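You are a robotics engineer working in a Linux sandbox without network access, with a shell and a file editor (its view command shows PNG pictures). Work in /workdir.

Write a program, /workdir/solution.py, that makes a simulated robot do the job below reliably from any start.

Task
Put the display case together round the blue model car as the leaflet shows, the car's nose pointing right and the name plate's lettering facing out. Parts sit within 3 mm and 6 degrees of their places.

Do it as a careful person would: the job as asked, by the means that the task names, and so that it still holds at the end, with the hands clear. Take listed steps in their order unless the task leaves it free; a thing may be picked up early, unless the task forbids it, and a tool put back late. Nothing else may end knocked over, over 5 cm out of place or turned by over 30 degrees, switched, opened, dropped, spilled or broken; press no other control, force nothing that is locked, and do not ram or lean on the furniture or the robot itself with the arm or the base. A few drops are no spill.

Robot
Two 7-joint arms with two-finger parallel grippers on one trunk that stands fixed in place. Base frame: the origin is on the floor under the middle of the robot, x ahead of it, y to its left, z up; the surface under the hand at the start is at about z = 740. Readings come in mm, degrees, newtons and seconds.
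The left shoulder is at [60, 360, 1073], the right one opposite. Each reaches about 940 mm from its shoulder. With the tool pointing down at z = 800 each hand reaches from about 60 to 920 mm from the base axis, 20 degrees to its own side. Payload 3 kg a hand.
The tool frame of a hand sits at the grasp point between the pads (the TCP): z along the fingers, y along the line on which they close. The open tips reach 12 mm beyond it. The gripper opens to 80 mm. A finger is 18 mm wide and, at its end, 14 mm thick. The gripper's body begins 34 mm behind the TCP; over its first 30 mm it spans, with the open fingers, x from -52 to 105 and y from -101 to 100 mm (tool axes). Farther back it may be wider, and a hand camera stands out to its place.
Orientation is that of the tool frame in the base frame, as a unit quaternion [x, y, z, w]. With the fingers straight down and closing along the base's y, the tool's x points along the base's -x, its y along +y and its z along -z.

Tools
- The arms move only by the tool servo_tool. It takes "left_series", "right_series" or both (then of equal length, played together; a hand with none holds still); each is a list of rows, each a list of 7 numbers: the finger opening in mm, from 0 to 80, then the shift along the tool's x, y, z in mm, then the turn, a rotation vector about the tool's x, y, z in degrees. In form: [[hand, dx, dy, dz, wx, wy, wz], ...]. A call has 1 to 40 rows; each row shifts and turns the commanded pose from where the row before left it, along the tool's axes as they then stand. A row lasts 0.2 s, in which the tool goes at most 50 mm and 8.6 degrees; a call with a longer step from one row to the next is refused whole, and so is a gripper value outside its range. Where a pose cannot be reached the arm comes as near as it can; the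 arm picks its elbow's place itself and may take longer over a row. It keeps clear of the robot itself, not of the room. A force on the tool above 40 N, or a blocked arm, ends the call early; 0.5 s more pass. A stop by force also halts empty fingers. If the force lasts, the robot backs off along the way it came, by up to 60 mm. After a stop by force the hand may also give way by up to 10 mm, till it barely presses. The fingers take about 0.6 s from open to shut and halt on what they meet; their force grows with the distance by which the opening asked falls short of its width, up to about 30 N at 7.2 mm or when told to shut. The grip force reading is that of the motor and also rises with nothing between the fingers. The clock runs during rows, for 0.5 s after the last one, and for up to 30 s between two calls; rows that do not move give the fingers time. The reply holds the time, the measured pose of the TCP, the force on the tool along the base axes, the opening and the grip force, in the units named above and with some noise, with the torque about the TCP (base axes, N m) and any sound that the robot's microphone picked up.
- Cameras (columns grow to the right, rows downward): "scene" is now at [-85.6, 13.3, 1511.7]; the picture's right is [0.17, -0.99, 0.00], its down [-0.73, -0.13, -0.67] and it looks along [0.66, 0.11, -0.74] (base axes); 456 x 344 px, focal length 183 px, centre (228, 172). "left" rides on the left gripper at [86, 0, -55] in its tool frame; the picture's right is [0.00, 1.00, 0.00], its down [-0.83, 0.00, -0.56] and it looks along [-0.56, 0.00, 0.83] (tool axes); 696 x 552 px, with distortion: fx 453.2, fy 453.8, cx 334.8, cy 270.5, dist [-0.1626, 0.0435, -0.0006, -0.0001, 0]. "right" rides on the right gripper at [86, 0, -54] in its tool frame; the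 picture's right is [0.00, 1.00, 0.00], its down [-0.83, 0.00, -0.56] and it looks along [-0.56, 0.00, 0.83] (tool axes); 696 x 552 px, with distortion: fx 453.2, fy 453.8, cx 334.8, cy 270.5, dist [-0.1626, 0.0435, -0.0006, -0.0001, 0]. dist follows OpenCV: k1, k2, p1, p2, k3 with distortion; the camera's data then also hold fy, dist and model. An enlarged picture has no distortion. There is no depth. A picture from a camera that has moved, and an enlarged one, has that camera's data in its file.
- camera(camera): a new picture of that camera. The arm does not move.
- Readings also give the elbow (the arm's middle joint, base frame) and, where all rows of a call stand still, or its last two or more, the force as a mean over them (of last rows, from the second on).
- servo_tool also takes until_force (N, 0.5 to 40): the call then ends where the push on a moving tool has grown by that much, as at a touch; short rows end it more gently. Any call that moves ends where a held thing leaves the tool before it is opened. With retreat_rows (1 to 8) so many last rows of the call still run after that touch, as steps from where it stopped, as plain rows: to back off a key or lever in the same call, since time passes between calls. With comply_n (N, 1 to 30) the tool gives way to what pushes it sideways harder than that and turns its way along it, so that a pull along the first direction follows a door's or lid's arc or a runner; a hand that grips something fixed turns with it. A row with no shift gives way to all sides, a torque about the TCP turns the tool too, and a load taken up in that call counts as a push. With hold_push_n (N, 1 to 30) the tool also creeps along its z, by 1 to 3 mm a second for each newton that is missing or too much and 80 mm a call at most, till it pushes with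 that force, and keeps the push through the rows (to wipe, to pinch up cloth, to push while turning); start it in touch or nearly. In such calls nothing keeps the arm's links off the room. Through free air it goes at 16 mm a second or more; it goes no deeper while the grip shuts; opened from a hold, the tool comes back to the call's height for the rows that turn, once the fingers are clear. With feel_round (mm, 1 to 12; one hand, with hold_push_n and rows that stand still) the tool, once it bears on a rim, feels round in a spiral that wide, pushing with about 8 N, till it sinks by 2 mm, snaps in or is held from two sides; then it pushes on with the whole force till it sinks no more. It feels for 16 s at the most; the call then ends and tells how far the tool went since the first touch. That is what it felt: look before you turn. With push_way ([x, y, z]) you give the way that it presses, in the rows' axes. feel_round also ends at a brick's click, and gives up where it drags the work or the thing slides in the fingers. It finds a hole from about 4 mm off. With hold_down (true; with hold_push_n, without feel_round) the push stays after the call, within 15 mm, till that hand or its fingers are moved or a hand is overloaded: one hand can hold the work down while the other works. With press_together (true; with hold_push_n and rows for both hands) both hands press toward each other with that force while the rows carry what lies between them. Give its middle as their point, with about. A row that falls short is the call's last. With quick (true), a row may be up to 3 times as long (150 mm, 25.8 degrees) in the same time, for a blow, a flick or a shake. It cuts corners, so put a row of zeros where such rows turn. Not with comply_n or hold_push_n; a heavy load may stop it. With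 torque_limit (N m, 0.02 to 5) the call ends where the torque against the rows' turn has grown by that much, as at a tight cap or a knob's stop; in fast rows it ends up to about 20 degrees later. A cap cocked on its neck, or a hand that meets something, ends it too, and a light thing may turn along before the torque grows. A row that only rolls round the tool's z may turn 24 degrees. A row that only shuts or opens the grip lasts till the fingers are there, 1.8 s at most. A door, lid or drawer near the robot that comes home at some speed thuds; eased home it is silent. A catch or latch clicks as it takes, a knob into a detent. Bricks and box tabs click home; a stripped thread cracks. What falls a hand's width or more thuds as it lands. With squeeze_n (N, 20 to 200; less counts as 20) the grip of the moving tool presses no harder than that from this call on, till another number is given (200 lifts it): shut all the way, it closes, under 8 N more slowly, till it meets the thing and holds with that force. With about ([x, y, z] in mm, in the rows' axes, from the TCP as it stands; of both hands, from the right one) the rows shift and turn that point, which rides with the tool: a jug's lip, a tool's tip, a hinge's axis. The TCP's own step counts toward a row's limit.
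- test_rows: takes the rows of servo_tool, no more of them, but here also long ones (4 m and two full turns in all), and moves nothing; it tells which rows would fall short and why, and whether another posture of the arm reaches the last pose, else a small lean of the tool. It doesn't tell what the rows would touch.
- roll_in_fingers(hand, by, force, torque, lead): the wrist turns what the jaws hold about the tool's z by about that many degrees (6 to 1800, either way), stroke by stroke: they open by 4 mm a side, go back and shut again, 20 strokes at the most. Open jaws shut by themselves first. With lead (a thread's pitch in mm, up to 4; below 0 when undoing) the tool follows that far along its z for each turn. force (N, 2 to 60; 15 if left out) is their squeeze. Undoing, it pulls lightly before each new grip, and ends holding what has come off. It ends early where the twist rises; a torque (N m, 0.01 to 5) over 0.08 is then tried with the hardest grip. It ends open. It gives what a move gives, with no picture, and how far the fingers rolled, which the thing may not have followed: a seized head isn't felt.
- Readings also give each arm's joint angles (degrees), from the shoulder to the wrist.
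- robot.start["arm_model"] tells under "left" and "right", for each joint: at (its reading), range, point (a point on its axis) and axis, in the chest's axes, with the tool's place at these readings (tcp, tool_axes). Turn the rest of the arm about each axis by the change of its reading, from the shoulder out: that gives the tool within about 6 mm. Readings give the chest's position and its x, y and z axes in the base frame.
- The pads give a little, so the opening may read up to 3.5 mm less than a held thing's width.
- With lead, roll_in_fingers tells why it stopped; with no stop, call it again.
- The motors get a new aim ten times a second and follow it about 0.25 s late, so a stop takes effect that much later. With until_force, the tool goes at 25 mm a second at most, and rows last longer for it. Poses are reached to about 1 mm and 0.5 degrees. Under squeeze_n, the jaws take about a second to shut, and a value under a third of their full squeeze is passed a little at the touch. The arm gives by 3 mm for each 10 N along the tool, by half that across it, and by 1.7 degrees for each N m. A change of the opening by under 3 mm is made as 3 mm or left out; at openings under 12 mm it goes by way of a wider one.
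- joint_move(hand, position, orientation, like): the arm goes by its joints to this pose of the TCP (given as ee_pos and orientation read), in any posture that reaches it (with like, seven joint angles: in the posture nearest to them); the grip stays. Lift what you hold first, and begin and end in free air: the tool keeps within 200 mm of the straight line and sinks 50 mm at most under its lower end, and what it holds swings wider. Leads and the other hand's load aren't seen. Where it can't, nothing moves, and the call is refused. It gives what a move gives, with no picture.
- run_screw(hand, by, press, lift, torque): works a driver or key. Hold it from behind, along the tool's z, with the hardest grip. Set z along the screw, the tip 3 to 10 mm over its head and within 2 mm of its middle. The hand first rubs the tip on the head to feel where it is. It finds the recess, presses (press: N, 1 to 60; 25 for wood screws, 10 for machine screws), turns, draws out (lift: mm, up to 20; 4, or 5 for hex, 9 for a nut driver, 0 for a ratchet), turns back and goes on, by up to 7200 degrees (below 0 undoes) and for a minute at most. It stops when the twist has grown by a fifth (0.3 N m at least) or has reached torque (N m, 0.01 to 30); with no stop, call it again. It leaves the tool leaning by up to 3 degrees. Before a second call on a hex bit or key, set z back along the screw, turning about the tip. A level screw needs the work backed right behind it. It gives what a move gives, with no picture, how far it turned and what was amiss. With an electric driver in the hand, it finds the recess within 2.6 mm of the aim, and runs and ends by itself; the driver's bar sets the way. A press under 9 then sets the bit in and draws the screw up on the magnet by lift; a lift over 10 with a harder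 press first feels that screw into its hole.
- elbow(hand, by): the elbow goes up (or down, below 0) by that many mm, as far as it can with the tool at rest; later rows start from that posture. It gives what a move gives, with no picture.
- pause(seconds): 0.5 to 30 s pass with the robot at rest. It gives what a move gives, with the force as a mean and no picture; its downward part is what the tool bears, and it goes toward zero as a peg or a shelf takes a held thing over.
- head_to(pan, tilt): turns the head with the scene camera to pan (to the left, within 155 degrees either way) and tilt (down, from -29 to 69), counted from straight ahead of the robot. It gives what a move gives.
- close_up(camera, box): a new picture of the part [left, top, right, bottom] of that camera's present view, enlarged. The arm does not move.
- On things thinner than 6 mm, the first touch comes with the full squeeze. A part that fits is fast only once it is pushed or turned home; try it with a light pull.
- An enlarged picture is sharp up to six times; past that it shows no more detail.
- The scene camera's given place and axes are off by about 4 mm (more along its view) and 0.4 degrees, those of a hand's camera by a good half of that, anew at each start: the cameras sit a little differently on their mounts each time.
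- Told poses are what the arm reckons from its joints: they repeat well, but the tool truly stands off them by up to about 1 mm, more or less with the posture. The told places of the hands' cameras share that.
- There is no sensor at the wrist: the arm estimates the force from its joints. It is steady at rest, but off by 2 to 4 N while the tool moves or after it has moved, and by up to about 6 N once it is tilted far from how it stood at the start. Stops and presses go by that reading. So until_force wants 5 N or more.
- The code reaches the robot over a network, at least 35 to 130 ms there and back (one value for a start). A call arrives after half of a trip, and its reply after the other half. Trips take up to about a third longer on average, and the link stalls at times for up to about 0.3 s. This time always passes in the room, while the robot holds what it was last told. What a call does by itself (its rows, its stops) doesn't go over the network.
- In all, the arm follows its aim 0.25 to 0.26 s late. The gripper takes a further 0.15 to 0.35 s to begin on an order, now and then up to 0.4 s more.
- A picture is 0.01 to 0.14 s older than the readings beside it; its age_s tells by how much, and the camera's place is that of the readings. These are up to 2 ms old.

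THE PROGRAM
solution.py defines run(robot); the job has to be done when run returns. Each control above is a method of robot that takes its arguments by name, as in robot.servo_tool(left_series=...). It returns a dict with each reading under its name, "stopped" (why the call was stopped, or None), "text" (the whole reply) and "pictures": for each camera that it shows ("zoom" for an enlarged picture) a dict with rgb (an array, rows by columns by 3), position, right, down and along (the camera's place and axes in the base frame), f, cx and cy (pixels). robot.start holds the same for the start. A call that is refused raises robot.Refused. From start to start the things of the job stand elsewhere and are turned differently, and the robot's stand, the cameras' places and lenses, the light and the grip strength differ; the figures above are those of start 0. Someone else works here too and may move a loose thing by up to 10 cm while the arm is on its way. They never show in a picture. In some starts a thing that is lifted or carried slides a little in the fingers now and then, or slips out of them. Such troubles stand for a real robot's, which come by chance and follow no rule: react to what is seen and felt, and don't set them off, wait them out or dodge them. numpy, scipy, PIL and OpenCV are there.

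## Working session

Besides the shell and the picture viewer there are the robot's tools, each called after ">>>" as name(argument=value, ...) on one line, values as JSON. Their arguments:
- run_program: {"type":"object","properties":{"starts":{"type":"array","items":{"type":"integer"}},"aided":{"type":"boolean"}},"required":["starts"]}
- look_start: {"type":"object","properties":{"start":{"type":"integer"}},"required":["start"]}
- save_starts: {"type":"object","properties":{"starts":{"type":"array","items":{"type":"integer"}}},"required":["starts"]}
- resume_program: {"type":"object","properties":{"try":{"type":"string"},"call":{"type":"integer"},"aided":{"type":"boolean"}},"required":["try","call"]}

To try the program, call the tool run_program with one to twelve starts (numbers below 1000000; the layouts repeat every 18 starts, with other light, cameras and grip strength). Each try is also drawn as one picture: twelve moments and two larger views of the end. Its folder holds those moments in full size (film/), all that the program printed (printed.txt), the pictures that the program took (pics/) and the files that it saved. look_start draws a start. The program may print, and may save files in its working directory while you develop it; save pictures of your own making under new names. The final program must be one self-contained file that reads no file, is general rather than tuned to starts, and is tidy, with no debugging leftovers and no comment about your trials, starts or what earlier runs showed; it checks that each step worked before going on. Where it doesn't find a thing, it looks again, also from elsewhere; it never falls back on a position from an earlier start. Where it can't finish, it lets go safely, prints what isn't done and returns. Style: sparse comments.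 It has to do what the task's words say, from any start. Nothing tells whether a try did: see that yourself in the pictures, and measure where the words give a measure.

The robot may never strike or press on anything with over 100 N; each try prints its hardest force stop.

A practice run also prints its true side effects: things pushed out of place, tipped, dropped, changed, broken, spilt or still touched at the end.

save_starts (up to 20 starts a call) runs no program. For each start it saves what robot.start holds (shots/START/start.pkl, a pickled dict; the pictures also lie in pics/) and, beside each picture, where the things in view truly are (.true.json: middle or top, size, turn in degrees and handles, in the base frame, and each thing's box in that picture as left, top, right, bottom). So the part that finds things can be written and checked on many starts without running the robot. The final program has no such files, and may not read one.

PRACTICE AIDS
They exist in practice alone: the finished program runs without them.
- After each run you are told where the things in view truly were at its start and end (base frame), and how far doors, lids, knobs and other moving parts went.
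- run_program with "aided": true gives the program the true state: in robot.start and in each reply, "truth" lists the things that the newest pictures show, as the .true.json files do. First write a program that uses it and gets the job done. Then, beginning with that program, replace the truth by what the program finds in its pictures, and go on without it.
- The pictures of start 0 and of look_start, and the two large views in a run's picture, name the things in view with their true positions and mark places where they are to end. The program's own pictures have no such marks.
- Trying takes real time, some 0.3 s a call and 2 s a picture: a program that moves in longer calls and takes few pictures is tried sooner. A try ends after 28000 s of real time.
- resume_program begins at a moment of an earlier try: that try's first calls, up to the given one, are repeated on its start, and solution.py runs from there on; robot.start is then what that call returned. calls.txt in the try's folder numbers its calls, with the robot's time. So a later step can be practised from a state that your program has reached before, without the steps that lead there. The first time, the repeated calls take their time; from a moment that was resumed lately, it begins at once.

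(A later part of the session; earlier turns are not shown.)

```bash
cd /workdir; ls; wc -l src/*; cat src/g_build.py
```

```text
__pycache__
aid.py
build.sh
dev.py
drop.py
drops.py
e.py
ed.py
ev.py
geo.py
ih.py
ih2.py
k1.py
k2.py
lg.sh
lib.py
mock.py
mont.py
pics
refine.py
res.py
runs
sh.py
shots
solution.py
src
st.py
start0
t1.py
t10.py
t11.py
t12.py
t13.py
t14.py
t15.py
t16.py
t17.py
t18.py
t19.py
t2.py
t20.py
t21.py
t22.py
t23.py
t24.py
t25.py
t26.py
t27.py
t28.py
t29.py
t3.py
t30.py
t31.py
t32.py
t33.py
t34.py
t35.py
t36.py
t37.py
t38.py
t4.py
t41.py
t42.py
t5.py
t6.py
t7.py
t8.py
t9.py
tab.py
tab2.py
tmp
tr.py
v.py
   257 src/a_core.py
   257 src/b_shapes.py
   185 src/c_vision.py
   253 src/d_search.py
   238 src/e_cell.py
   170 src/f_find.py
   596 src/g_build.py
    70 src/z_dev.py
  2026 total


# ---------------------------------------------------------------- handling

Hold = collections.namedtuple("Hold", "cost arm grip place")
COST = operator.itemgetter(0)
BEND_LIMIT = -27.0
SPOTS = grid((-160, -60, 0, 60), np.arange(-480, 481, 40), (0,))


class Builder(Scout):
    def effort(self, arm, part, place, grip):
        """How awkward it is for the arm to have this grip on the part at that place."""
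        at = place @ grip.pose
        way = [at, at @ pose(z=-25), at @ pose(z=-55), raised(at, part.entry + 30)]
        if (at[2, 2] > 0.05 or grip.skew * place[2, 1] > 0.3 or not all(self.allowed(arm, m) for m in way)
                or arm.strain(at_height(at, self.kit[2, 3] + 130)) > 0.99):
            return np.inf
        # Only from in front of the lettering does the camera see the studs under the name plate.
        if part.shape is PLATE and self.misfit(part.at(place)) < 1 and (grip.pose @ arm.camera)[1, 3] > -60:
            return np.inf
        room = np.inf
        for m in way:
            room = min(room, self.room(arm, m, grip.opening, part))
            if room < 0.5:
                return np.inf
        bend = arm.bend(at) if at[2, 2] > -0.99 else 0
        return np.inf if bend < BEND_LIMIT else (12 * max(0, max(map(arm.strain, way)) - 0.85) + 4 / (room + 1)
                                                 + abs(arm.wind(at) - 45 * arm.side) / 400 + max(0, -10 - bend) / 10)

    def site(self, part, place, holding=True):
        """For an arm and the number of a grip, the easiest hold on the part at that place."""
        @functools.lru_cache(None)
        def hold(arm, number):
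            grip = part.shape.grips[number]
            if holding:
                grip = grip._replace(pose=grip.pose @ pose(roll=grip.skew), skew=0)
            return min((Hold(self.effort(arm, part, place @ turn, grip), arm, grip, place @ turn)
                        for turn in part.shape.turns), key=COST)
        return hold

    def link(self, part, start, end):
        """The cheapest hold at the start that also serves at the end, or None."""
        best, least = None, np.inf
        for (number, grip), arm in itertools.product(enumerate(part.shape.grips), self.arms):
            if grip.cost < least and grip.cost + start(arm, number).cost < least:
                cost = grip.cost + start(arm, number).cost + end(arm, number).cost
                if cost < least:
                    best, least = start(arm, number), cost
        return best

    def exchange(self, part, arm, grip, ends):
        """The other hand's best hold on the part in this hand, with the part's place in this tool's frame."""
        best = Hold(np.inf, arm.other, None, None)
        giver = [arm.body(np.eye(4), width) for width in (grip.width, grip.opening)]
        for (number, other), turn in itertools.product(enumerate(part.shape.grips), part.shape.turns):
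            place = inv(grip.pose) @ turn
            at = place @ other.pose
            if other.cost < min(2.5, best.cost) and not other.skew and -0.8 < at[2, 2] < 0.3:
                gap = min(arm.body(at @ pose(z=-back), other.opening + 14).gap(hand) for back in (0, 30, 60) for hand in giver)
                if gap > 5:
                    onward = min(end(arm.other, number).cost + 5 * i for i, end in enumerate(ends))
                    best = min(best, Hold(other.cost + onward + 30 / gap + abs(at[2, 2]), arm.other, other, place), key=COST)
        return best

    def spots(self, part):
        """Free places on the bench for setting the part down, the near and well turned first."""
        goal, found = self.goal(part), []
        if part.shape in RACKED:
            yield self.kit @ part.home
        rests = part.shape.rests + [pose(roll=roll) for roll in (17, -17, 110, -110)]
        for rest in rests if part.shape is PLATE else rests[:1]:
            for (x, y, _), yaw in itertools.product(SPOTS, range(0, 360, 30)):
                place = self.kit @ pose(x, y, 0, yaw) @ rest
                turn = min(np.degrees(np.arccos(np.clip((np.trace((place @ t)[:3, :3].T @ goal[:3, :3]) - 1) / 2, -1, 1)))
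                           for t in part.shape.turns[:4])
                found.append((np.linalg.norm(place[:2, 3] - part.pose[:2, 3]) + 2 * turn, place))
        for _, place in sorted(found, key=COST)[:5000]:
            rim = apply(place, part.shape.corners)
            rim += 8 * unit((rim - place[:3, 3]) * (1, 1, 0))
            floor = self.floor(rim)
            place = raised(place, floor[0] - part.at(place).heights()[0])
            lifted = part.at(raised(place, 3))
            if (np.ptp(floor) == 0 and floor[0] < self.kit[2, 3] and apply(inv(self.kit), rim)[:, 0].min() > -205
                    and self.plinth.gap(lifted) > 25 and all(lifted.gap(t) > 18 for t in self.things(part) if t is not self.bench)):
                yield place

    def stopover(self, part, reachable, onward):
        """A spot in reach from which the part can go on, at once or by way of a second one; else a new spot, or None."""
        def good(spot):
            return onward(self.settled(part, spot))

        fresh = []
        for spot in itertools.islice(filter(reachable, self.spots(part)), 200):
            if good(spot):
                return spot
            if all(np.any(np.array(apart(spot, place)) > (70, 50)) for place in part.tried + [part.pose] + fresh):
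                fresh.append(spot)
        seconds = [self.site(part, spot) for spot in itertools.islice(filter(good, self.spots(part)), 0, 150, 3) if fresh]
        for spot in fresh:
            start = self.site(part, self.settled(part, spot), False)
            if any(self.link(part, start, second) for second in seconds):
                return spot
        return fresh[0] if fresh else None

    def ends(self, part):
        return [self.site(part, self.goal(part)), self.site(part, self.kit @ part.home)]

    def plan(self, part, goal, onward):
        """A hold on the part that serves at the goal, else for a hand-over or at a spot from which it can go on."""
        start = self.site(part, part.pose, False)
        hold = goal is not None and self.link(part, start, self.site(part, goal))
        if hold:
            return hold, goal
        if not self.link(part, start, start):
            return None
        if goal is not None and part.shape in RACKED:
            ends = self.ends(part)
            hold = self.link(part, start, lambda arm, number: self.exchange(part, arm, part.shape.grips[number], ends))
            if hold:
                return hold, goal
        spot = self.stopover(part, lambda spot: self.link(part, start, self.site(part, spot)), onward)
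        return None if spot is None else (self.link(part, start, self.site(part, spot)), spot)

    def make_sure(self, arm, target):
        if not arm.reaches([target]):
            self.barred.append((arm, target))
            raise Trouble(f"the {arm.name} hand cannot reach far enough")

    def seize(self, part, hold, play, tilt):
        """Takes the hand in from behind the grip, looking twice on the way, and shuts it.

        Returns the part's pose in the tool's frame.
        """
        arm, grip, place, views = hold.arm, hold.grip, hold.place, []
        model = part.at(place) if arm.other.load else part.model(place)
        for back, sigma in ((24, (play, play, play / 2 + 0.7, tilt, tilt, play / 2)), (0, (1, 1, 1, min(tilt, 1.5), min(tilt, 1.5), 1))):
            views.append(self.look(arm) if views else self.anchored(arm))
            fit = locate(model.at(place), views, sigma, pose(*place[:3, 3]), slack=0.3)
            log("pick", part.name, arm.name, fit.count, fit.matches, fit.x[:6])  #D
            if fit.matches[-1] >= part.shape.sure - 0.04 * min(part.doubts, 2) and np.all(np.array(apart(fit.pose, hold.place)) < (5 + play, 7 + tilt)):
                place = fit.pose
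            elif model.shape is part.shape:
                self.go(arm, arm.aim @ pose(z=-40))
                raise Trouble(f"the {part.name} is not where it was")
            arm.grip = min(80, grip.opening + 14 * bool(back))
            target = place @ grip.pose @ pose(z=-back)
            if back:
                self.make_sure(arm, place @ grip.pose)
                self.go(arm, target, step=15)
        near = target @ pose(z=-20)
        if self.go(arm, near, near, near, target @ pose(z=grip.sink), step=2 if grip.sink else 4, until_force=8):
            log("touch", untwist(inv(target) @ arm.pose))  #D
            if apply(inv(target), arm.pose[:3, 3])[2] < (-6 if part.shape is CAR else -4):
                self.go(arm, arm.aim @ pose(z=-50), step=15)
                for other in self.parts:
                    if other.shape in (CAR, LID, PLATE) and not other.seated and other is not arm.other.load:
                        other.lose()
                raise Trouble(f"the fingers met something at the {part.name}")
            self.go(arm, raised(arm.pose, -1 if grip.sink else 0.7))
        if grip.skew:
            # One finger stands the leaning pane up about its lower edge.
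            foot = apply(inv(grip.pose), (grip.pose[0, 3], 0, -part.shape.boxes[0, 5]))
            target = target @ pose(*foot - apply(pose(roll=-grip.skew), foot))
            self.go(arm, target, step=3, until_force=10)
        arm.jaws(grip.width - 9 if grip.sink else 0)
        log("grip", arm.width, untwist(inv(target) @ arm.pose))  #D
        if abs(arm.width + 0.7 - grip.width) > (1.6 if grip.width < 6 else 4.5):
            self.let_go(arm, grip.opening)
            raise Trouble(f"the grip on the {part.name} failed")
        x, _, z = apply(inv(target), arm.pose[:3, 3])
        return inv(grip.pose @ pose(x, 0, z, roll=grip.skew))

    @staticmethod
    def take(part, hold, held):
        arm = hold.arm
        arm.load, arm.held, arm.hold, arm.hold_width = part, held, hold.grip._replace(skew=0), arm.width
        part.seated = False

    def pick(self, part, hold, destination):
        arm, grip = hold.arm, hold.grip
        log("plan", part.name, arm.name, hold.cost, grip.cost, arm.split(hold.place @ grip.pose), untwist(inv(grip.pose) @ DOWN))  #D
        part.pose, arm.grip = hold.place, 80.0
        racked = abs(part.pose[2, 2]) > 0.99 and part.gap(self.holders) < -2
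        pictures = self.overlook(arm, part.pose, destination)
        self.travel(arm, part.pose @ grip.pose @ pose(45 * (racked and part.shape is LONG_PANE), 0, -60))
        try:
            self.take(part, hold, self.seize(part, hold, 1.5 if racked else 3, 0.3 if abs(part.pose[2, :3]).max() > 0.9999 else 1.5))
        except Trouble:
            self.barred += [(arm, part.pose @ grip.pose)] * (grip.cost > 1.5)
            part.doubts += 1
            part.lose()
            raise
        part.tried.append(hold.place)
        part.before, part.doubts = pictures, int(part.shape in RACKED and not racked)
        if self.go(arm, raised(arm.aim, 30 + part.entry * (self.misfit(part) < 8)), step=5, until_force=22):
            self.go(arm, at_height(arm.aim, (hold.place @ grip.pose)[2, 3]), step=3, until_force=20)
            self.barred.append((arm, hold.place @ grip.pose))
            self.let_go(arm, grip.opening)
            part.lose()
            raise Trouble(f"the {part.name} is caught")

    def meetings(self, arm, at):
        """Places in the air for this tool, with the other at the given pose in its frame; the easiest first."""
        z, y = -unit(at[:3, 2] + (0, 0, 1)), arm.side * unit(at[:3, 2] - (0, 0, 1))
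        frame = pose(*at[:3, 3] / 2)
        frame[:3, :3] = np.transpose([np.cross(y, z), y, z])
        options = []
        for x, yaw, pitch, roll in itertools.product((440, 520, 600), (0, -30, 30), (0, -20, 20), (0, -20, 20)):
            place = pose(x, 0, self.kit[2, 3] + 200, yaw, pitch, roll) @ inv(frame)
            pairs = (arm, place), (arm.other, place @ at), (arm.other, place @ at @ pose(z=-120))
            if all(self.allowed(a, m) and m[2, 2] < -0.2 for a, m in pairs) and self.room(arm, place) > 30:
                strain, bend = max(a.strain(m) for a, m in pairs), min(a.bend(m) for a, m in pairs)
                options.append((strain + max(0, 45 - bend) / 100 + (abs(yaw) + abs(pitch) + abs(roll)) / 300, place))
        return [place for _, place in sorted(options, key=COST)]

    def hand_over(self, arm, hold):
        """Passes the held part to the other hand in the air."""
        part, taker, at = arm.load, hold.arm, hold.place @ hold.grip.pose
        self.park(taker)
        for place in self.meetings(arm, at)[:8]:
            self.travel(arm, place)
            way = [place @ at @ pose(z=-back) for back in (120, 60, 0)]
            log("meeting", arm.name, arm.split(place), taker.split(way[-1]), arm.joints, taker.body(way[-1]).gap(arm.body()))  #D
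            taker.grip = hold.grip.opening + 14
            if taker.reaches(self.route(taker, way[0]) + way[1:]):
                break
            self.barred.append((arm, place))
        else:
            raise Trouble(f"the hands could not meet to pass the {part.name}")
        self.anchored(arm)
        self.travel(taker, way[0])
        self.go(taker, way[1], step=15)
        try:
            held = self.seize(part, hold._replace(place=arm.pose @ hold.place), 4, 3)
        except Trouble:
            self.barred.append((arm, place))
            self.go(taker, way[0], step=15)
            raise
        arm.load = None
        self.take(part, hold, held)
        self.let_go(arm, arm.hold.opening)
        self.go(arm, arm.aim @ pose(z=-60))
        self.park(arm)

    def escape(self, part, feasible):
        """The shortest way for the part to slide to where a grip fits, or None.

        It is a list of motions, each with the part's pose after it; the first steps have to be feasible.
        """
        others = [thing for thing in self.things(part) if thing is not self.bench]
        tight = np.minimum([part.gap(thing) for thing in others], 0) - 2
        moves = [(x, y, 0) for x in (-1, 0, 1) for y in (-1, 0, 1) if x or y] + [(0, 0, 1), (0, 0, -1)]
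        queue, seen, tested = [(0.0, (0, 0, 0), 0, np.inf, [])], set(), [part.pose]
        while queue and len(seen) < 8000:
            cost, cell, _, ground, way = heapq.heappop(queue)
< truncated lines 341-390 >
        for margin in (4, 1):
            slide = self.escape(part, lambda way: any(steps(press, way) == len(way) for press in presses))
            if slide:
                break
        else:
            raise Failure(f"no way to take hold of the {part.name}")
        arm, place = max(presses, key=lambda press: steps(press, slide))
        slide = slide[:steps((arm, place), slide)]
        way, end = [motion @ place for motion, _ in slide], slide[-1][1]
        log("nudge", part.name, arm.name, arm.split(way[0]), arm.split(way[-1]))  #D
        arm.grip = 80.0
        if sum(self.in_picture(earlier, end) for earlier in part.before) < 3:
            part.before += self.overlook(arm, end, part.pose)
        arm.jaws(0)
        self.travel(arm, raised(place, 35))
        self.anchored(arm)
        for first in range(0, len(way) - 1, 3):
            if not self.go(arm, way[first], raised(way[first], -12), step=2, until_force=6):
                break
            z = arm.aim[2, 3] - 2.8
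            self.go(arm, at_height(way[first], z))
            if self.go(arm, *(at_height(m, z) for m in way[first + 1:first + 4]), step=2, turn=1.2, until_force=20):
                break
            self.go(arm, raised(arm.aim, 8))
        log("nudged", untwist(inv(way[-1]) @ arm.pose), arm.force)  #D
        self.go(arm, raised(arm.aim, 50), step=15)
        arm.jaws(80)
        part.pose = end
        part.lose()

    def let_go(self, arm, opening):
        arm.load = None
        arm.jaws(opening)
        self.go(arm, arm.aim @ pose(z=-50), step=15)

    def views_of_load(self, arm, helper):
        part, views = arm.load, [self.anchored(arm)]
        if helper:
            ends = apply(part.pose, np.outer((-1, 1), (part.shape.boxes[0, 3], 0, 0))) - (0, 0, 45)
            views.append(self.anchored(helper, ends if part.shape in PANES else ()))
            views += views[1].details
        return views

    def in_hand(self, arm, views, pushed=False):
        """Fits the held part as it was gripped and as it may have swung or, unless pushed from below, sunk since."""
        part, fall = arm.load, -arm.pose[2, :3] * (1, 0, 1)
        pads = Thing(Shape([box(8, 45, (-4, 11))]), np.eye(4))
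        sway, along = (0.3, 1 + bool(part.doubts) + (part.misses > 1)) if arm.hold.width < 6 else (1, 1.2)

        def fitted(sunk, swung, slack):
            def held(x):
                return twist(np.r_[x[:3] + (sunk + x[9]) * fall, x[3:6]]) @ pose(pitch=swung) @ arm.held

            def vary(x):
                place = arm.pose @ held(x)
                return [inv(view.pose) @ shifted(place, x[6:9] * (view is not views[0])) for view in views]

            fit = Fit([(view, part) for view in views], vary,
                      np.r_[along, 0.5, 1.2, sway, slack, sway, views[0].doubt, 2 * slack], 10)
            fit.held, fit.score = held(fit.x), fit.match - 0.03 * bool(sunk or swung) - (abs(sunk) + abs(swung)) / 1000
            fit.score -= max(0, part.at(fit.held).gap(pads) + 1) / 5
            return fit

        def best(fit, sinks, swings, slack):
            return max([fit] + [fitted(*way, slack) for way in itertools.product(sinks, swings)], key=lambda fit: fit.score)

        if pushed:
            return best(fitted(0, 0, 1), (0,), (3, -3, 6, -6, 9, -9, 13, -13), 1)
        fit = best(fitted(0, 0, 1), (-4, 4, 8, 12, 16, 20), (0,), 1.5)
        if fit.least < 0.6 or part.doubts or part.shape is PLATE:
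            fit = best(fit, (0, 7, 14), (7, -7, 14, -14, 21, -21, 28, -28), 2)
        return fit

    def inspect(self, arm, helper):
        """Measures how the part sits in the fingers and tells whether that is as it was thought."""
        part, fit = arm.load, self.in_hand(arm, self.views_of_load(arm, helper))
        change = max(apart(fit.held, arm.held))
        log("inspect", part.name, fit.count, fit.matches, untwist(fit.held @ inv(arm.held)), fit.x[6:9], "SLID" if change > 2.5 else "")  #D
        if fit.match < 0.45 or change > 2.5 and not helper and not part.doubts:
            part.doubts += 1
            return False
        arm.correct(pose(*fit.x[6:9]))
        arm.held = fit.held
        part.pose = arm.pose @ arm.held
        return change < 2.5

    def observer(self, arm):
        """Brings the other hand to where its camera sees the held part, if there is room for it."""
        try:
            return self.visit(arm.load.points(), max(230, 2.4 * arm.load.shape.radius), [arm.other], part=arm.load)
        except Trouble as trouble:
            print(trouble)
            return None

    def way_in(self, arm, place):
        """The best of the like-looking turns of the held part at that place, or None if the hand cannot get there."""
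        part, grip = arm.load, arm.hold._replace(pose=inv(arm.held))
        cost, place = min(((self.effort(arm, part, place @ turn, grip), place @ turn) for turn in part.shape.turns),
                          key=COST)
        return place if cost < np.inf else None

    def deliver(self, arm, goal, onward):
        """Takes the held part to the goal, else to a spot from which it can go on, else to any spot."""
        if goal is not None and self.way_in(arm, goal) is not None:
            return self.put(arm, self.way_in(arm, goal), True)
        if goal is not None and arm.load.shape in RACKED:
            home, grip = self.way_in(arm, self.kit @ arm.load.home), arm.hold._replace(pose=inv(arm.held))
            hold = self.exchange(arm.load, arm, grip, self.ends(arm.load))
            if hold.grip and (home is None or grip.cost > 2.5):
                return self.hand_over(arm, hold)
        spot = self.stopover(arm.load, lambda spot: self.way_in(arm, spot) is not None, onward)
        return self.lower(arm) if spot is None else self.put(arm, self.way_in(arm, spot), False)

    def line_up(self, arm, place):
        """Takes the held part to a place close by, and again while the joints lag behind."""
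        part = arm.load
        for _ in range(7):
            self.go(arm, place @ inv(arm.held), step=5, turn=3, until_force=10)
            off = apply(part.pose, part.shape.corners) - apply(place, part.shape.corners)
            log("hover", np.abs(off).max(0))  #D
            if abs(off[:, :2]).max() < (0.6 if part.shape in RACKED else 0.9) or off[:, 2].min() > 3:
                return

    def insert(self, arm, place, entry, helper, final):
        """Lowers the held part into its seat and tells whether it has come to bear there."""
        def down(height, force):
            return self.go(arm, raised(place, height) @ inv(arm.held), step=3, until_force=force)

        part = arm.load
        if part.shape in PANES and helper:
            # An end that misses its slot turns the pane in the fingers without any force to be felt.
            down(entry - 12, 8)
            fit = self.in_hand(arm, self.views_of_load(arm, helper), pushed=True)
            log("entered", part.name, part.pose[2, 3] - place[2, 3], fit.matches, untwist(fit.held @ inv(arm.held)))  #D
            if apart(fit.held, arm.held)[1] > 1.6 and fit.match > 0.45 or part.pose[2, 3] > place[2, 3] + entry - 6:
                return False
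        touched = down(-7 if final else -20, 8)
        for force in (14, 20):
            if final and touched and 2 < part.pose[2, 3] - place[2, 3] < min(entry - 1.5, 20):
                log("again", force, untwist(inv(place) @ part.pose), arm.force)  #D
                touched = down(-10, force)
        log("down", touched, part.pose[2, 3] - place[2, 3], untwist(inv(place) @ part.pose), arm.force)  #D
        return touched and part.pose[2, 3] - place[2, 3] < (3 if final else 6)

    def put(self, arm, place, final):
        part, helper = arm.load, None
        entry = part.entry if final else 18 if part.shape in RACKED else 4
        self.travel(arm, raised(place, entry + 30) @ inv(arm.held))
        self.make_sure(arm, place @ inv(arm.held))
        for height in (30, 14, 14, 14):
            if not helper and (part.doubts or final and (part.shape is not POST or arm.hold.cost > 0.6)):
                helper = part.shape is not PLATE and self.observer(arm)
            steady = self.inspect(arm, helper)
            if steady and (height < 30 or part.shape is not POST):
                break
            self.go(arm, raised(place, entry + 14) @ inv(arm.held), step=5, turn=3, until_force=10)
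        if not steady and (part.misses or part.shape in RACKED and arm.hold.cost > 1.4):
            print(f"the {part.name} does not sit in the fingers as thought")
            return self.lower(arm)
        aim = shifted(place, apply(pose(yaw=137 * part.misses), (1.1 * (part.misses > 1), 0, 0)))
        self.line_up(arm, raised(aim, entry + 5))
        if not self.insert(arm, aim, entry, helper, final):
            part.doubts += 1
            part.misses += 1
            self.go(arm, raised(arm.aim, place[2, 3] + entry + 30 - part.pose[2, 3]), step=8)
            raise Trouble(f"the {part.name} did not go home")
        self.let_go(arm, arm.hold.opening)
        arm.jaws(80)
        part.pose, part.doubts, part.misses = place if final or part.shape in RACKED else self.settled(part, place), 0, 0
        self.check(part, arm)

    def check(self, part, arm):
        """Sees whether a part stands where it was put; where in doubt, also from elsewhere."""
        views = [self.anchored(arm)]
        while True:
            fit = locate(part, views[-2:], (2, 2, 1.5, 1.5, 1.5, 1.5), pose(*part.pose[:3, 3]))
            log("check", fit.count, fit.match, fit.x[:6], self.misfit(part.at(fit.pose)))  #D
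            if fit.count > 20 and fit.match > 0.45 and max(np.divide(apart(fit.pose, part.pose), (1, 2))) < 2.2:
                part.seated = self.misfit(part) < 1
                part.pose = part.pose if part.seated else fit.pose
                return
            if len(views) > 2:
                return part.lose()
            arm = self.visit(part.points(), max(190, 2 * part.shape.radius), unlike=views, part=part)
            views.append(self.anchored(arm))

    def bring(self, part, ready=None, patient=False):
        """Gets the part into its place or, if ready is given, to any spot that passes that test.

        If patient, it is left lying where no grip fits.
        """
        troubles, self.barred = collections.Counter(), []
        for _ in range(40):
            goal, onward = None if ready or part.misses > 4 else self.goal(part), ready or self.handy(part, self.parts)
            try:
                arm = next((arm for arm in self.arms if arm.load is part), None)
                if part.pose is None:
                    self.find(part)
                    part.seated = self.misfit(part) < 2.5
                elif arm and part.misses > 6:
                    self.lower(arm)
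                elif arm:
                    self.deliver(arm, goal, onward)
                elif ready(part.pose) if ready else part.seated:
                    return
                else:
                    plan = self.plan(part, goal, onward)
                    if plan:
                        self.pick(part, *plan)
                    elif patient:
                        return
                    else:
                        self.nudge(part)
            except Trouble as trouble:
                print(trouble)
                troubles[str(trouble)] += 1
                if max(troubles.values()) > 11:
                    break
        raise Failure(f"the {part.name} could not be brought to its place")

    def handy(self, part, others):
        """A test whether a hand can take the part from some place to its goal, with the other parts as given."""
        cell = copy.copy(self)
        cell.parts = others
        goal = cell.site(part, self.goal(part))
        return lambda place: cell.link(part, goal, cell.site(part, place, False))

    def assemble(self):
        self.survey()
        for part in self.parts:
            self.bring(part, lambda place: True)
        *case, plate = self.parts
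        self.bring(plate, self.handy(plate, [part.at(self.goal(part)) for part in case]))
        for _, twins in itertools.groupby(self.parts, operator.attrgetter("shape")):
            for patient, part in itertools.product((True, False), list(twins)):
                self.bring(part, patient=patient)

    def withdraw(self):
        """Sets down whatever is still held and takes the hands away."""
        for arm in sorted(self.arms, key=lambda arm: not arm.load):
            for attempt in range(7):
                try:
                    if arm.load and attempt < 4:
                        self.deliver(arm, None, lambda spot: True)
                    elif arm.load:
                        self.lower(arm)
                    self.park(arm)
                    break
                except (Trouble, Failure) as reason:
                    print(reason)

    def lower(self, arm):
        """Lowers the held part, however it hangs, onto a clear piece of the bench and lets go."""
        def merit(place):
            room = min(mover.gap(thing) for mover in self.movers(arm, place, 80) for thing in others)
            return self.allowed(arm, place), min(room, 40) - apart(place, arm.aim)[0] / 100

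        part, others = arm.load, [thing for thing in self.things(arm.load) if thing is not self.bench]
        spots = apply(self.kit, SPOTS[SPOTS[:, 0] > BOARD_BOX[0] - BOARD_BOX[3]])
        spots[:, 2] = self.floor(spots) + part.pose[2, 3] - part.heights()[0]
        place = max((shifted(arm.aim, spot - part.pose[:3, 3]) for spot in spots), key=merit)
        self.travel(arm, raised(place, 50))
        self.go(arm, raised(place, -30), step=4, until_force=8)
        self.let_go(arm, arm.hold.opening)
        part.misses = 0
        part.lose()


def kit_parts():
    """The parts in the order of the leaflet."""
    posts = [Part("corner post", POST, pose(x, y, 25.5), 18, pose(158, home, 21.5))
             for x, y, home in ((64, 110, 90), (-44, 110, 40), (64, -110, -60), (-44, -110, -10))]
    car = Part("car", CAR, pose(10, -0.6, 24, -90), 7, pose(40, -340))
    long_panes = [Part("long pane", LONG_PANE, pose(x, 0, 34, 90), 69, pose(33, y, 12)) for x, y in ((64, -175), (-44, -215))]
    short_panes = [Part("short pane", SHORT_PANE, pose(10, y, 34), 69, pose(145, home, 12)) for y, home in ((-110, 145), (110, 185))]
    lid = Part("lid", LID, pose(10, 0, 77.5, 90), 9, pose(30, 330))
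    plate = Part("name plate", PLATE, pose(-68, 0, 9, -90), 8, pose(-30, 190))
    return posts + [car] + long_panes + short_panes + [lid, plate]


def run(robot):
    builder = Builder(robot, kit_parts())
    try:
        builder.assemble()
    except (Trouble, Failure) as reason:
        print("Stopped:", reason)
    if builder.kit is not None:
        builder.withdraw()
    left = [part.name for part in builder.parts if not part.seated]
    print("Not done: " + ", ".join(left) if left else "The display case is complete.")
```

```bash
cd /workdir; ls runs 2>/dev/null | tail -5; ls -d */ | head -30; cat lg.sh; cat sh.py
```

```text
049_start55
049_start56
049_start57
049_start58
049_start59
__pycache__/
pics/
runs/
shots/
src/
start0/
tmp/
#!/bin/bash
# lg.sh RUN from to [width]
awk -v a=$2 -v b=$3 '{n=substr($2,2)+0; if ($1 ~ /^[0-9]+$/ && n>=a && n<=b) print}' /workdir/runs/$1/log.txt | grep -v -E "${V:-joint_move|follow}" | cut -c1-${4:-190}
from lib import *
# sh.py run scale cols n n n ...   (overlay of the world model after anchoring; env RAW=1: none)
run,sc,cols=sys.argv[1],float(sys.argv[2]),int(sys.argv[3]); ims=[]
for n in sys.argv[4:]:
    c,arm=replay(run,int(n)); c.track_plinth=lambda *a:0; v=c.anchored(arm) if not os.environ.get('RAW') else c.look(arm)
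    if arm.load: arm.load.pose=arm.pose@arm.held
    im=draw(v,[] if os.environ.get('RAW') else [c.plinth]+[p for p in c.parts if p.pose is not None],sc,gain=1.2)
    ims.append(label(im,n))
save('/workdir/tmp/m.png',ims,cols,False)
```

```bash
cd /workdir; sed -n 228,285p src/g_build.py; cat src/e_cell.py
```

```text
            self.barred.append((arm, place))
        else:
            raise Trouble(f"the hands could not meet to pass the {part.name}")
        self.anchored(arm)
        self.travel(taker, way[0])
        self.go(taker, way[1], step=15)
        try:
            held = self.seize(part, hold._replace(place=arm.pose @ hold.place), 4, 3)
        except Trouble:
            self.barred.append((arm, place))
            self.go(taker, way[0], step=15)
            raise
        arm.load = None
        self.take(part, hold, held)
        self.let_go(arm, arm.hold.opening)
        self.go(arm, arm.aim @ pose(z=-60))
        self.park(arm)

    def escape(self, part, feasible):
        """The shortest way for the part to slide to where a grip fits, or None.

        It is a list of motions, each with the part's pose after it; the first steps have to be feasible.
        """
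        others = [thing for thing in self.things(part) if thing is not self.bench]
        tight = np.minimum([part.gap(thing) for thing in others], 0) - 2
        moves = [(x, y, 0) for x in (-1, 0, 1) for y in (-1, 0, 1) if x or y] + [(0, 0, 1), (0, 0, -1)]
        queue, seen, tested = [(0.0, (0, 0, 0), 0, np.inf, [])], set(), [part.pose]
        while queue and len(seen) < 8000:
            cost, cell, _, ground, way = heapq.heappop(queue)
            if cell in seen:
                continue
            seen.add(cell)
            motion = pose(*part.pose[:3, 3] + np.multiply(cell, (12, 12, 0)), 15 * cell[2]) @ pose(*-part.pose[:3, 3])
            end = part.at(self.settled(part, motion @ part.pose))
            floor, x = self.floor(end.points()), apply(inv(self.kit), end.points())[:, 0]
            free = min(end.at(raised(end.pose, 4)).gap(thing) for thing in others)
            if free > 1 and floor.max() <= ground and end.pose[2, 3] < part.pose[2, 3] + 6:
                ground = floor.max()
            else:
                end.pose = motion @ part.pose
                if ground < np.inf or np.any([end.gap(thing) for thing in others] < tight):
                    continue
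            way = way + [(motion, end.pose)]
            if way[1:] and (x.min() < -212 or len(way) < 5 and not feasible(way)):
                continue
            if (free > 12 and not np.ptp(floor) or ground == np.inf) and all(max(apart(end.pose, place)) > 25 for place in tested):
                site = self.site(part, end.pose, False)
                if self.link(part, site, site):
                    return way
                tested.append(end.pose)
            toll = 1 + (free < 4) + (x.mean() > 170)
            for move in moves:
                length = np.linalg.norm(np.multiply(move, (1, 1, 4)))
                heapq.heappush(queue, (cost + toll * length, tuple(np.add(cell, move).tolist()), len(seen), ground, way))
        return None

    def presses(self, part):
        """Hands and poses in which the shut fingertips bear on the top of the part."""


# ---------------------------------------------------------------- the work place


class Part(Thing):
    """goal and home are in the kit frame; entry is how far it sinks into its seat."""

    def __init__(self, name, shape, goal, entry, home):
        super().__init__(shape, None)
        self.name, self.goal, self.entry, self.home = name, goal, entry, home
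        self.last, self.seated, self.doubts, self.misses, self.tried, self.before = None, False, 0, 0, [], []

    def lose(self):
        self.last, self.pose, self.seated = self.last if self.pose is None else self.pose, None, False


class Cell:
    """What is known of the bench, and safe ways for the hands over it."""

    def __init__(self, robot, parts):
        self.robot, self.parts = robot, parts
        self.arms = left, right = Arm(robot, "left"), Arm(robot, "right")
        left.other, right.other = right, left
        self.kit, self.plinth, self.fixed, self.barred, self.bumps = None, None, [], [], 0

    def lay_out(self, kit):
        self.kit = kit
        self.solid = self.bench, self.plinth, self.studs = Thing(BENCH, kit), Thing(PLINTH, kit), Thing(STUDS, kit)
        self.holders, self.leaflet = Thing(HOLDERS, kit), Thing(LEAFLET, kit @ pose(223, 0, TABLE, pitch=LEAFLET_SLANT))
        self.fixed = [*self.solid, self.holders, Thing(ROOM, kit), self.leaflet]

    def goal(self, part):
        return self.plinth.pose @ part.goal

    def floor(self, points):
        level = np.array(points) * (1, 1, 0) + (0, 0, self.kit[2, 3] + BOARD)
        return self.kit[2, 3] + np.select([thing.covers(level, (0, 0, 1)) for thing in (self.plinth, self.bench)], (0, BOARD), TABLE)

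    def settled(self, part, place):
        """How the part would lie level on the bench under that place."""
        level = part.at(shifted(next(part.shape.levelled(place), pose()), place[:3, 3]))
        return raised(level.pose, self.floor(level.points()).max() - level.heights()[0])

    def things(self, *without):
        return self.fixed + [part for part in self.parts if part.pose is not None and part not in without]

    @staticmethod
    def movers(arm, place, width):
        return [arm.body(place, width)] + ([arm.load.at(place @ arm.held)] if arm.load else [])

    def room(self, arm, place, width=None, without=None):
        """Least clearance of the hand, and of what it carries, at that place."""
        movers = self.movers(arm, place, width)[:1 if without else 2]
        things = self.things(arm.load, without) + [arm.other.body()] * bool(arm.other.load)
        return min(mover.gap(thing) for mover in movers for thing in things)

    @staticmethod
    def spacing(arm, place, other_place):
        """How far apart the two arms are, seen from above."""
        mine, theirs = (np.linspace(a.shoulder, a.wrist(m), 15)[:, :2] for a, m in ((arm, place), (arm.other, other_place)))
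        return np.linalg.norm(mine[:, None] - theirs, axis=2).min()

    def crowded(self, arm, place, gap):
        return self.spacing(arm, place, arm.other.pose) < gap or arm.body(place).gap(arm.other.body()) < 35

    def allowed(self, arm, place):
        return arm.strain(place) < 0.97 and self.spacing(arm, place, self.parking(arm.other)) > 225 and not any(
            a is arm and np.all(np.array(apart(place, m)) < (40, 10)) for a, m in self.barred)

    def go(self, arm, *targets, **options):
        """Moves and tells whether the hand touched something on the way."""
        stopped = arm.move(*targets, **options)
        for hand in self.arms:
            if hand.load and (stopped and "left the tool" in stopped or hand.width < max(hand.hold_width - 6, 1)):
                part, hand.load, hand.grip = hand.load, None, 80.0
                part.lose()
                raise Trouble(f"the {part.name} slipped from the fingers")
        if stopped and "until_force" not in options:
            self.bumps += 1
            raise (Trouble if self.bumps < 4 else Failure)(f"the {arm.name} arm was stopped: {stopped}")
        return bool(stopped)

    def shaft(self, arm, place, width):
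        """The place, or one beside it from which the way straight up is clearer."""
        def tightness(foot):
            way = arm.line(place, foot, 12, 10) + arm.line(foot, raised(foot, 130), 12, 10)
            return sum(max(0, 10 - self.room(arm, m, width)) ** 2 for m in way)

        feet = [place]
        if tightness(place):
            feet += [shifted(place, apply(pose(yaw=yaw), (25, 0, 0))) for yaw in range(0, 360, 45)]
        return min(feet, key=tightness)

    def route(self, arm, target):
        """The lowest way to the target that keeps clear of everything, also of what may have moved or slid."""
        start, width = arm.aim, None if arm.load else max(arm.width, arm.grip)

        def clear(way, need):
            return all(self.room(arm, m, width) > need for a, b in chain(way) for m in arm.line(a, b, 20, 10))

        def aloft(a, b, margin):
            lowest = min(mover.heights()[0] for m in (a, b) for mover in self.movers(arm, m, width))
            return lowest > self.kit[2, 3] + 35 and clear([a, b], margin)

        margins = (35, 20, 8) if arm.load else (20, 8)
        if max(apart(start, target)) < 15 or aloft(start, target, margins[0]):
            return [target]
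        leave, enter = self.shaft(arm, start, width), self.shaft(arm, target, width)
        low, high = sorted((start[2, 3], target[2, 3]))
        for margin, z in itertools.product(margins, np.r_[high:high + 300:20, high - 20:low:-20]):
            up, over = at_height(leave, z), at_height(enter, z)
            if max(arm.strain(up), arm.strain(over)) < max(0.99, arm.strain(start) + 0.01) and aloft(up, over, margin):
                if clear([start, leave, up], min(1, self.room(arm, start, width) - 1)) and clear([over, enter, target], 0):
                    return [b for a, b in chain([start, leave, up, over, enter, target]) if max(apart(a, b)) > 0.01]
        self.barred.append((arm, target))
        raise Trouble(f"no clear way for the {arm.name} hand")

    def travel(self, arm, target):
        """Goes to the target; where the arm's posture does not let it, by way of its parking place."""
        arm.correct(inv(arm.offset))
        for _ in range(2):
            targets, other = self.route(arm, target), arm.other
            if not other.load and any(self.crowded(arm, m, 300) for m in arm.way(targets, 50, 30)):
                self.park(other)
            if self.follow(arm, targets) and np.all(np.array(apart(arm.pose, target)) < (6, 3)):
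                return
            log("PRINT short", arm.name, arm.split(arm.aim), arm.split(target), arm.joints)  #D
            self.park(arm)
        self.barred.append((arm, target))
        raise Trouble(f"the {arm.name} arm fell short")

    def follow(self, arm, targets):
        """Goes there with the elbow turned so that it keeps off the wall and does not drift."""
        links, way = arm.links, arm.way(targets, 40, 10)

        def rate(swing):
            postures = np.array(list(itertools.accumulate(way, links.toward, initial=(swing or [arm.joints])[-1])))
            near = self.kit[1, 3] + WALL + ELBOW_ROOM - min(links.state(q)[2][1] for q in [*swing, *postures[1:]])
            wound = np.maximum(abs(postures - links.middle) - links.span + 8, 0).max(0).sum()
            return max(near, 0) + min(wound, 30) / 3 + max(abs(postures[-1, 2]) - 30, 0) / 3 + len(swing), near, swing

        cost, near, swing = rate([])
        if cost > 5:
            swings = [links.swing(arm.joints, sign) for sign in (1, -1)]
            options = [rate(swing[:n]) for swing in swings for n in (1, 2, 3, 4, 6, 8) if n <= len(swing)]
            _, near, swing = min([(cost, near, [])] + options, key=lambda option: option[0])
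        if swing or near > 0: log("follow", arm.name, len(way), near, cost, len(swing), arm.joints)  #D
        if swing and (near < 15 or len(way) < 4):
            for joints in swing[::-2][::-1]:
                arm.take_posture(joints, arm.aim)
            near = rate([])[1]
        # With the wrist bent backwards the arm swings its elbow unforeseeably, so it goes step by step.
        if near > 15 and len(way) > 3 or arm.joints[5] < 0 and len(way) > 1:
            return all(self.follow(arm, [m]) for m in (targets if targets[1:] else [way[(len(way) - 1) // 2]] + targets))
        if near > 25 or not arm.reaches(targets):
            return False
        self.go(arm, *targets)
        return True

    def parking(self, arm):
        return tool(430, self.kit[1, 3] + 20 + 410 * arm.side, self.kit[2, 3] + 250)

    def park(self, arm):
        place = self.parking(arm)
        try:
            way = apart(arm.aim, place)[0] > 20 and self.route(arm, place)
        except Trouble:
            way = None
        if way is None or way and not self.follow(arm, way):
            foot = self.shaft(arm, arm.aim, None)
            self.go(arm, foot, at_height(foot, place[2, 3]), step=5, until_force=20)
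            arm.take_posture(arm.easy, place)

    def look(self, arm, box=None):
        if box is None:
            view = View(arm.call("camera", camera=arm.name)["pictures"][arm.name], arm.mount)
        else:
            view = View(arm.call("close_up", camera=arm.name, box=box)["pictures"]["zoom"], arm.mount)
        view.pose, view.white = arm.offset @ view.pose, arm.white
        view.hands, view.blockers = [a.body() for a in self.arms], [self.plinth, self.holders] + self.parts
        keep(self, arm, view)  #D
        return view

    def anchored(self, arm, details=()):
        """A look, enlarged at the given points, that also sets the arm's reckoning right by the plinth and its posts."""
        view = self.look(arm)
        for pixel in map(view.pixels, details):
            if view.inside(pixel, 30):
                corner = np.clip(pixel - view.size / 9, 0, view.size * 7 / 9)
                view.details.append(self.look(arm, np.r_[corner, corner + view.size * 2 / 9].astype(int).tolist()))
        marks = [self.plinth] + [part for part in self.parts if part.seated and part.shape is POST]
        marks += [self.studs] * bool(arm.load and arm.load.shape is PLATE)
        pivot = pose(*view.ground([view.centre], self.kit[2, 3])[0])
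        sights = list(itertools.product([view] + view.details, marks))
        chains = [(inv(seen.pose) @ pivot, inv(pivot) @ mark.pose) for seen, mark in sights]
        fitted = functools.partial(Fit, sights, lambda x: [near @ twist(x) @ rest for near, rest in chains])
        fit, view.doubt = fitted((1.8, 1.8, 1.5, 0.25, 0.25, 0.4), 15), np.full(3, 2.0)
        log("anchor", arm.name, fit.count, fit.match, fit.x, fit.spread[:3])  #D
        if fit.count > 150 and fit.match < 0.4:
            wide = fitted((10, 10, 1.5, 0.1, 0.1, 3), 80)
            log("track", wide.match, wide.x)  #D
            if wide.match > max(0.5, fit.match + 0.2) and np.abs(wide.x[[0, 1, 5]] * (1, 1, 2)).max() > 4:
                for thing in [self.plinth, self.studs] + [part for part in self.parts if part.seated]:
                    thing.pose = pivot @ pose(*wide.x[:2], 0, wide.x[5]) @ inv(pivot) @ thing.pose
                raise Trouble("the plinth has moved")
        if fit.count > 25 and fit.match > 0.37:
            view.doubt = 2 * fit.spread[:3] + 0.2
            shift = pivot @ inv(twist(fit.x)) @ inv(pivot)
            for seen in [view] + view.details:
                seen.pose = shift @ seen.pose
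            arm.correct(shift)
        return view

    def visit(self, points, distance, arms=None, unlike=(), part=None):
        """Takes a hand to where it sees the points of the part well, from another side than the given views."""
        middle, options = points.mean(0), []
        _, sizes, axes = np.linalg.svd((points - middle)[:, :2], full_matrices=False)
        others = unit(np.reshape([view.pose[:2, 2] for view in unlike], (-1, 2)))
        blockers = [self.plinth] + [thing for thing in self.parts if thing.pose is not None and thing is not part]
        for arm, yaw, lean, far in itertools.product(arms or self.arms, range(0, 360, 30), (0, 20), (1, 1.35, 1.8)):
            place = pose(*middle, yaw, -lean) @ tool(86 - 0.56 * far * distance, 0, 0.83 * far * distance - 55)
            if not self.allowed(arm, place) or arm.other.load and self.crowded(arm, place, 240):
                continue
            eye = copy.copy(arm.eye)
            eye.pose, eye.blockers = place @ arm.camera, blockers
            eye.hands = [arm.body(place)] + [arm.other.body()] * bool(arm.other.load)
            seen, way = eye.shows(points).mean(), unit(eye.pose[:2, 2])
            score = (seen - 0.4 * (far - 1) - lean / 400 + 0.4 * (1 - sizes[1] / sizes[0]) * abs(way @ axes[1])
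                     - sum(0.3 * max(0, alike) ** 2 + 0.5 * (alike > 0.8) for alike in others @ way)
                     - max(0, arm.strain(place) - 0.8) - apart(arm.aim, place)[0] / 3000
                     - abs(arm.split(place)[6] - arm.split(arm.aim)[6]) / 1500)
            options += [(score, arm, place)] * bool(seen > 0.25)
        for _, arm, place in sorted(options, key=lambda option: -option[0]):
            if self.room(arm, place) > 30 and (not arm.other.load or arm.reaches(self.route(arm, place))):
                self.travel(arm, place)
                return arm
        raise Trouble("no place to look from")
```

```bash
cd /workdir; V="xxxx" ./lg.sh 049_start58 90 120 200
```

```text
 430 #90 anchor left 333 0.68 [-0.25 0.49 -0.92 0.2 -0.07 0.09] [0.12 0.2 0.32]
 433 #91 anchor left 108 0.78 [ 0.09 -1.02 -0.77 0.04 -0.18 0.18] [0.3 0.62 0.46]
 433 #91 pick short pane left 86 [0.58] [ 0.43 0.2 -0.01 0.06 0.06 0.06]
 434 #92 pick short pane left 170 [0.58 0.71] [ 0.27 0.2 -0.14 0.01 -0.07 -0.01]
 438 #92 grip 3.10 [-0.44 -0.26 0.23 -0.15 0.03 0.05]
 449 #93 anchor left 133 0.77 [ 0.06 -0.09 -0.31 -0.09 -0.14 0.04] [0.51 0.55 0.42]
 449 #96 anchor right 922 0.67 [-2.17 1.35 1.42 0.25 0.12 0.13] [0.11 0.19 0.34]
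 449 #96 inspect short pane 217 [0.57 0.51 0.74 0.95] [ 0.06 -0.18 -0.51 -0.13 0.36 -0.21] [0.59 2.29 1.39] 
 453 #96 hover [0.32 0.67 0.7 ]
 453 #96 hover [0.25 0.67 1.02]
 454 #96 hover [0.24 0.68 0.71]
 455 #96 hover [0.33 0.33 0.92]
 457 #97 anchor left 205 0.56 [-1.06 2.88 2.87 0.21 -0.19 0.88] [0.45 0.14 0.25]
 457 #100 anchor right 837 0.54 [ 0.75 -1.69 2.26 0.09 -0.2 -0.3 ] [0.14 0.21 0.39]
 457 #100 entered short pane 56.81 [0.7 0.72 0.7 0.72] [-0.6 -0.08 0.25 -0.03 -0.69 -0.01]
 462 #100 again 14 [-0.23 0.05 14.76 -0.03 -0.16 -0.49] [ 1.3 1.1 -2.5]
 463 #100 again 20 [ 0.11 -0.22 11.86 0.09 0.2 -0.47] [0.1 2.3 1.3]
 465 #100 down True 9.26 [ 0.04 -0.14 9.26 0.31 0.09 -0.43] [2.6 0.6 1.6]
 468 #100 PRINT the short pane did not go home
 477 #101 anchor left 128 0.08 [-0.01 -2.28 0.01 0.09 -0.01 0.2 ] [0.86 0.72 1.09]
 477 #104 anchor right 929 0.09 [-1.02 -0.7 -0.07 0.05 0.22 -0.45] [0.2 0.52 0.69]
 477 #104 track 0.12 [ 1.9 -7.92 1.1 -0.06 -0.02 -1.4 ]
 477 #104 inspect short pane 200 [0.08 0.56 0.9 0.74] [-0.41 -0.45 2.73 0.31 2.82 0.22] [ 2.41 -3.63 -0.08] SLID
 481 #105 anchor left 134 0.11 [-3.03 -2.87 -0.75 0.01 -0.16 0.3 ] [0.87 0.42 1.26]
 481 #108 anchor right 948 0.13 [-1.33 -0.73 1.75 0.2 0.05 -0.21] [0.17 0.33 0.56]
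 481 #108 track 0.16 [-1. -7.43 0.15 -0.01 0.07 -0.39]
 481 #108 inspect short pane 193 [0.3 0.41 0.83 0.62] [ 0.19 0.52 2.4 0.08 3. -0.15] [ 0.49 -1.7 -0.77] SLID
 484 #109 anchor left 143 0.09 [-1.38 -3.47 -0.35 0.04 -0.09 0.17] [0.89 0.4 1.28]
 484 #112 anchor right 984 0.15 [-1.62 -1.88 2.01 -0.15 0.17 -0.01] [0.16 0.33 0.55]
 484 #112 track 0.16 [ 2.18 -7.4 0.53 0.04 -0. -1.32]
 484 #112 inspect short pane 216 [0.32 0.53 0.86 0.65] [-1.45 -1.04 1.72 0.08 2.59 0.16] [ 2.17 -1.65 -0.64] SLID
 488 #113 anchor left 174 0.10 [ 0.38 -1.96 0.55 0.05 0.03 0.27] [0.78 0.36 0.95]
 488 #113 track 0.18 [-5.09 -5.6 0.3 0.01 0. 2.52]
 488 #116 anchor right 909 0.12 [-1.59 -0.62 1.29 0.07 0.15 -0.12] [0.31 0.35 0.66]
 488 #116 track 0.16 [ 2.25 -6.59 -0.32 0.03 -0.04 -1.51]
 488 #116 inspect short pane 216 [0.31 0.51 0.97 0.77] [-1.76 -1. 2.02 0.21 2.64 0. ] [ 2.15 -1.66 -0.45] SLID
 491 #116 PRINT the short pane does not sit in the fingers as thought
 515 #117 anchor left 692 0.14 [ 2.98 2.79 -0.12 0.37 0.09 0.54] [0.15 0.15 0.37]
 515 #117 track 0.55 [ 10.25 -12.5 -0.72 -0.09 -0.14 -3.82]
 518 #118 anchor left 579 0.69 [ 0.38 0.99 -0.91 0.03 -0.08 -0.11] [0.1 0.11 0.24]
 522 #119 anchor left 336 0.69 [-0.32 1.49 -0.89 0.09 -0.06 -0.14] [0.14 0.2 0.3 ]
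 522 #119 trace short pane 0.51 [-74.21 47.06 47.69 56.16 48.25 35.74]
 528 #120 anchor left 231 0.81 [-0.91 2.24 -0.56 0.18 -0.01 -0.13] [0.24 0.24 0.38]
 528 #120 recognise short pane ([0.65 0. 0.53] 0.98 0.63 0.06) [-100.23 50.36 -20.77 67.98 -71.27 -71.27]
```

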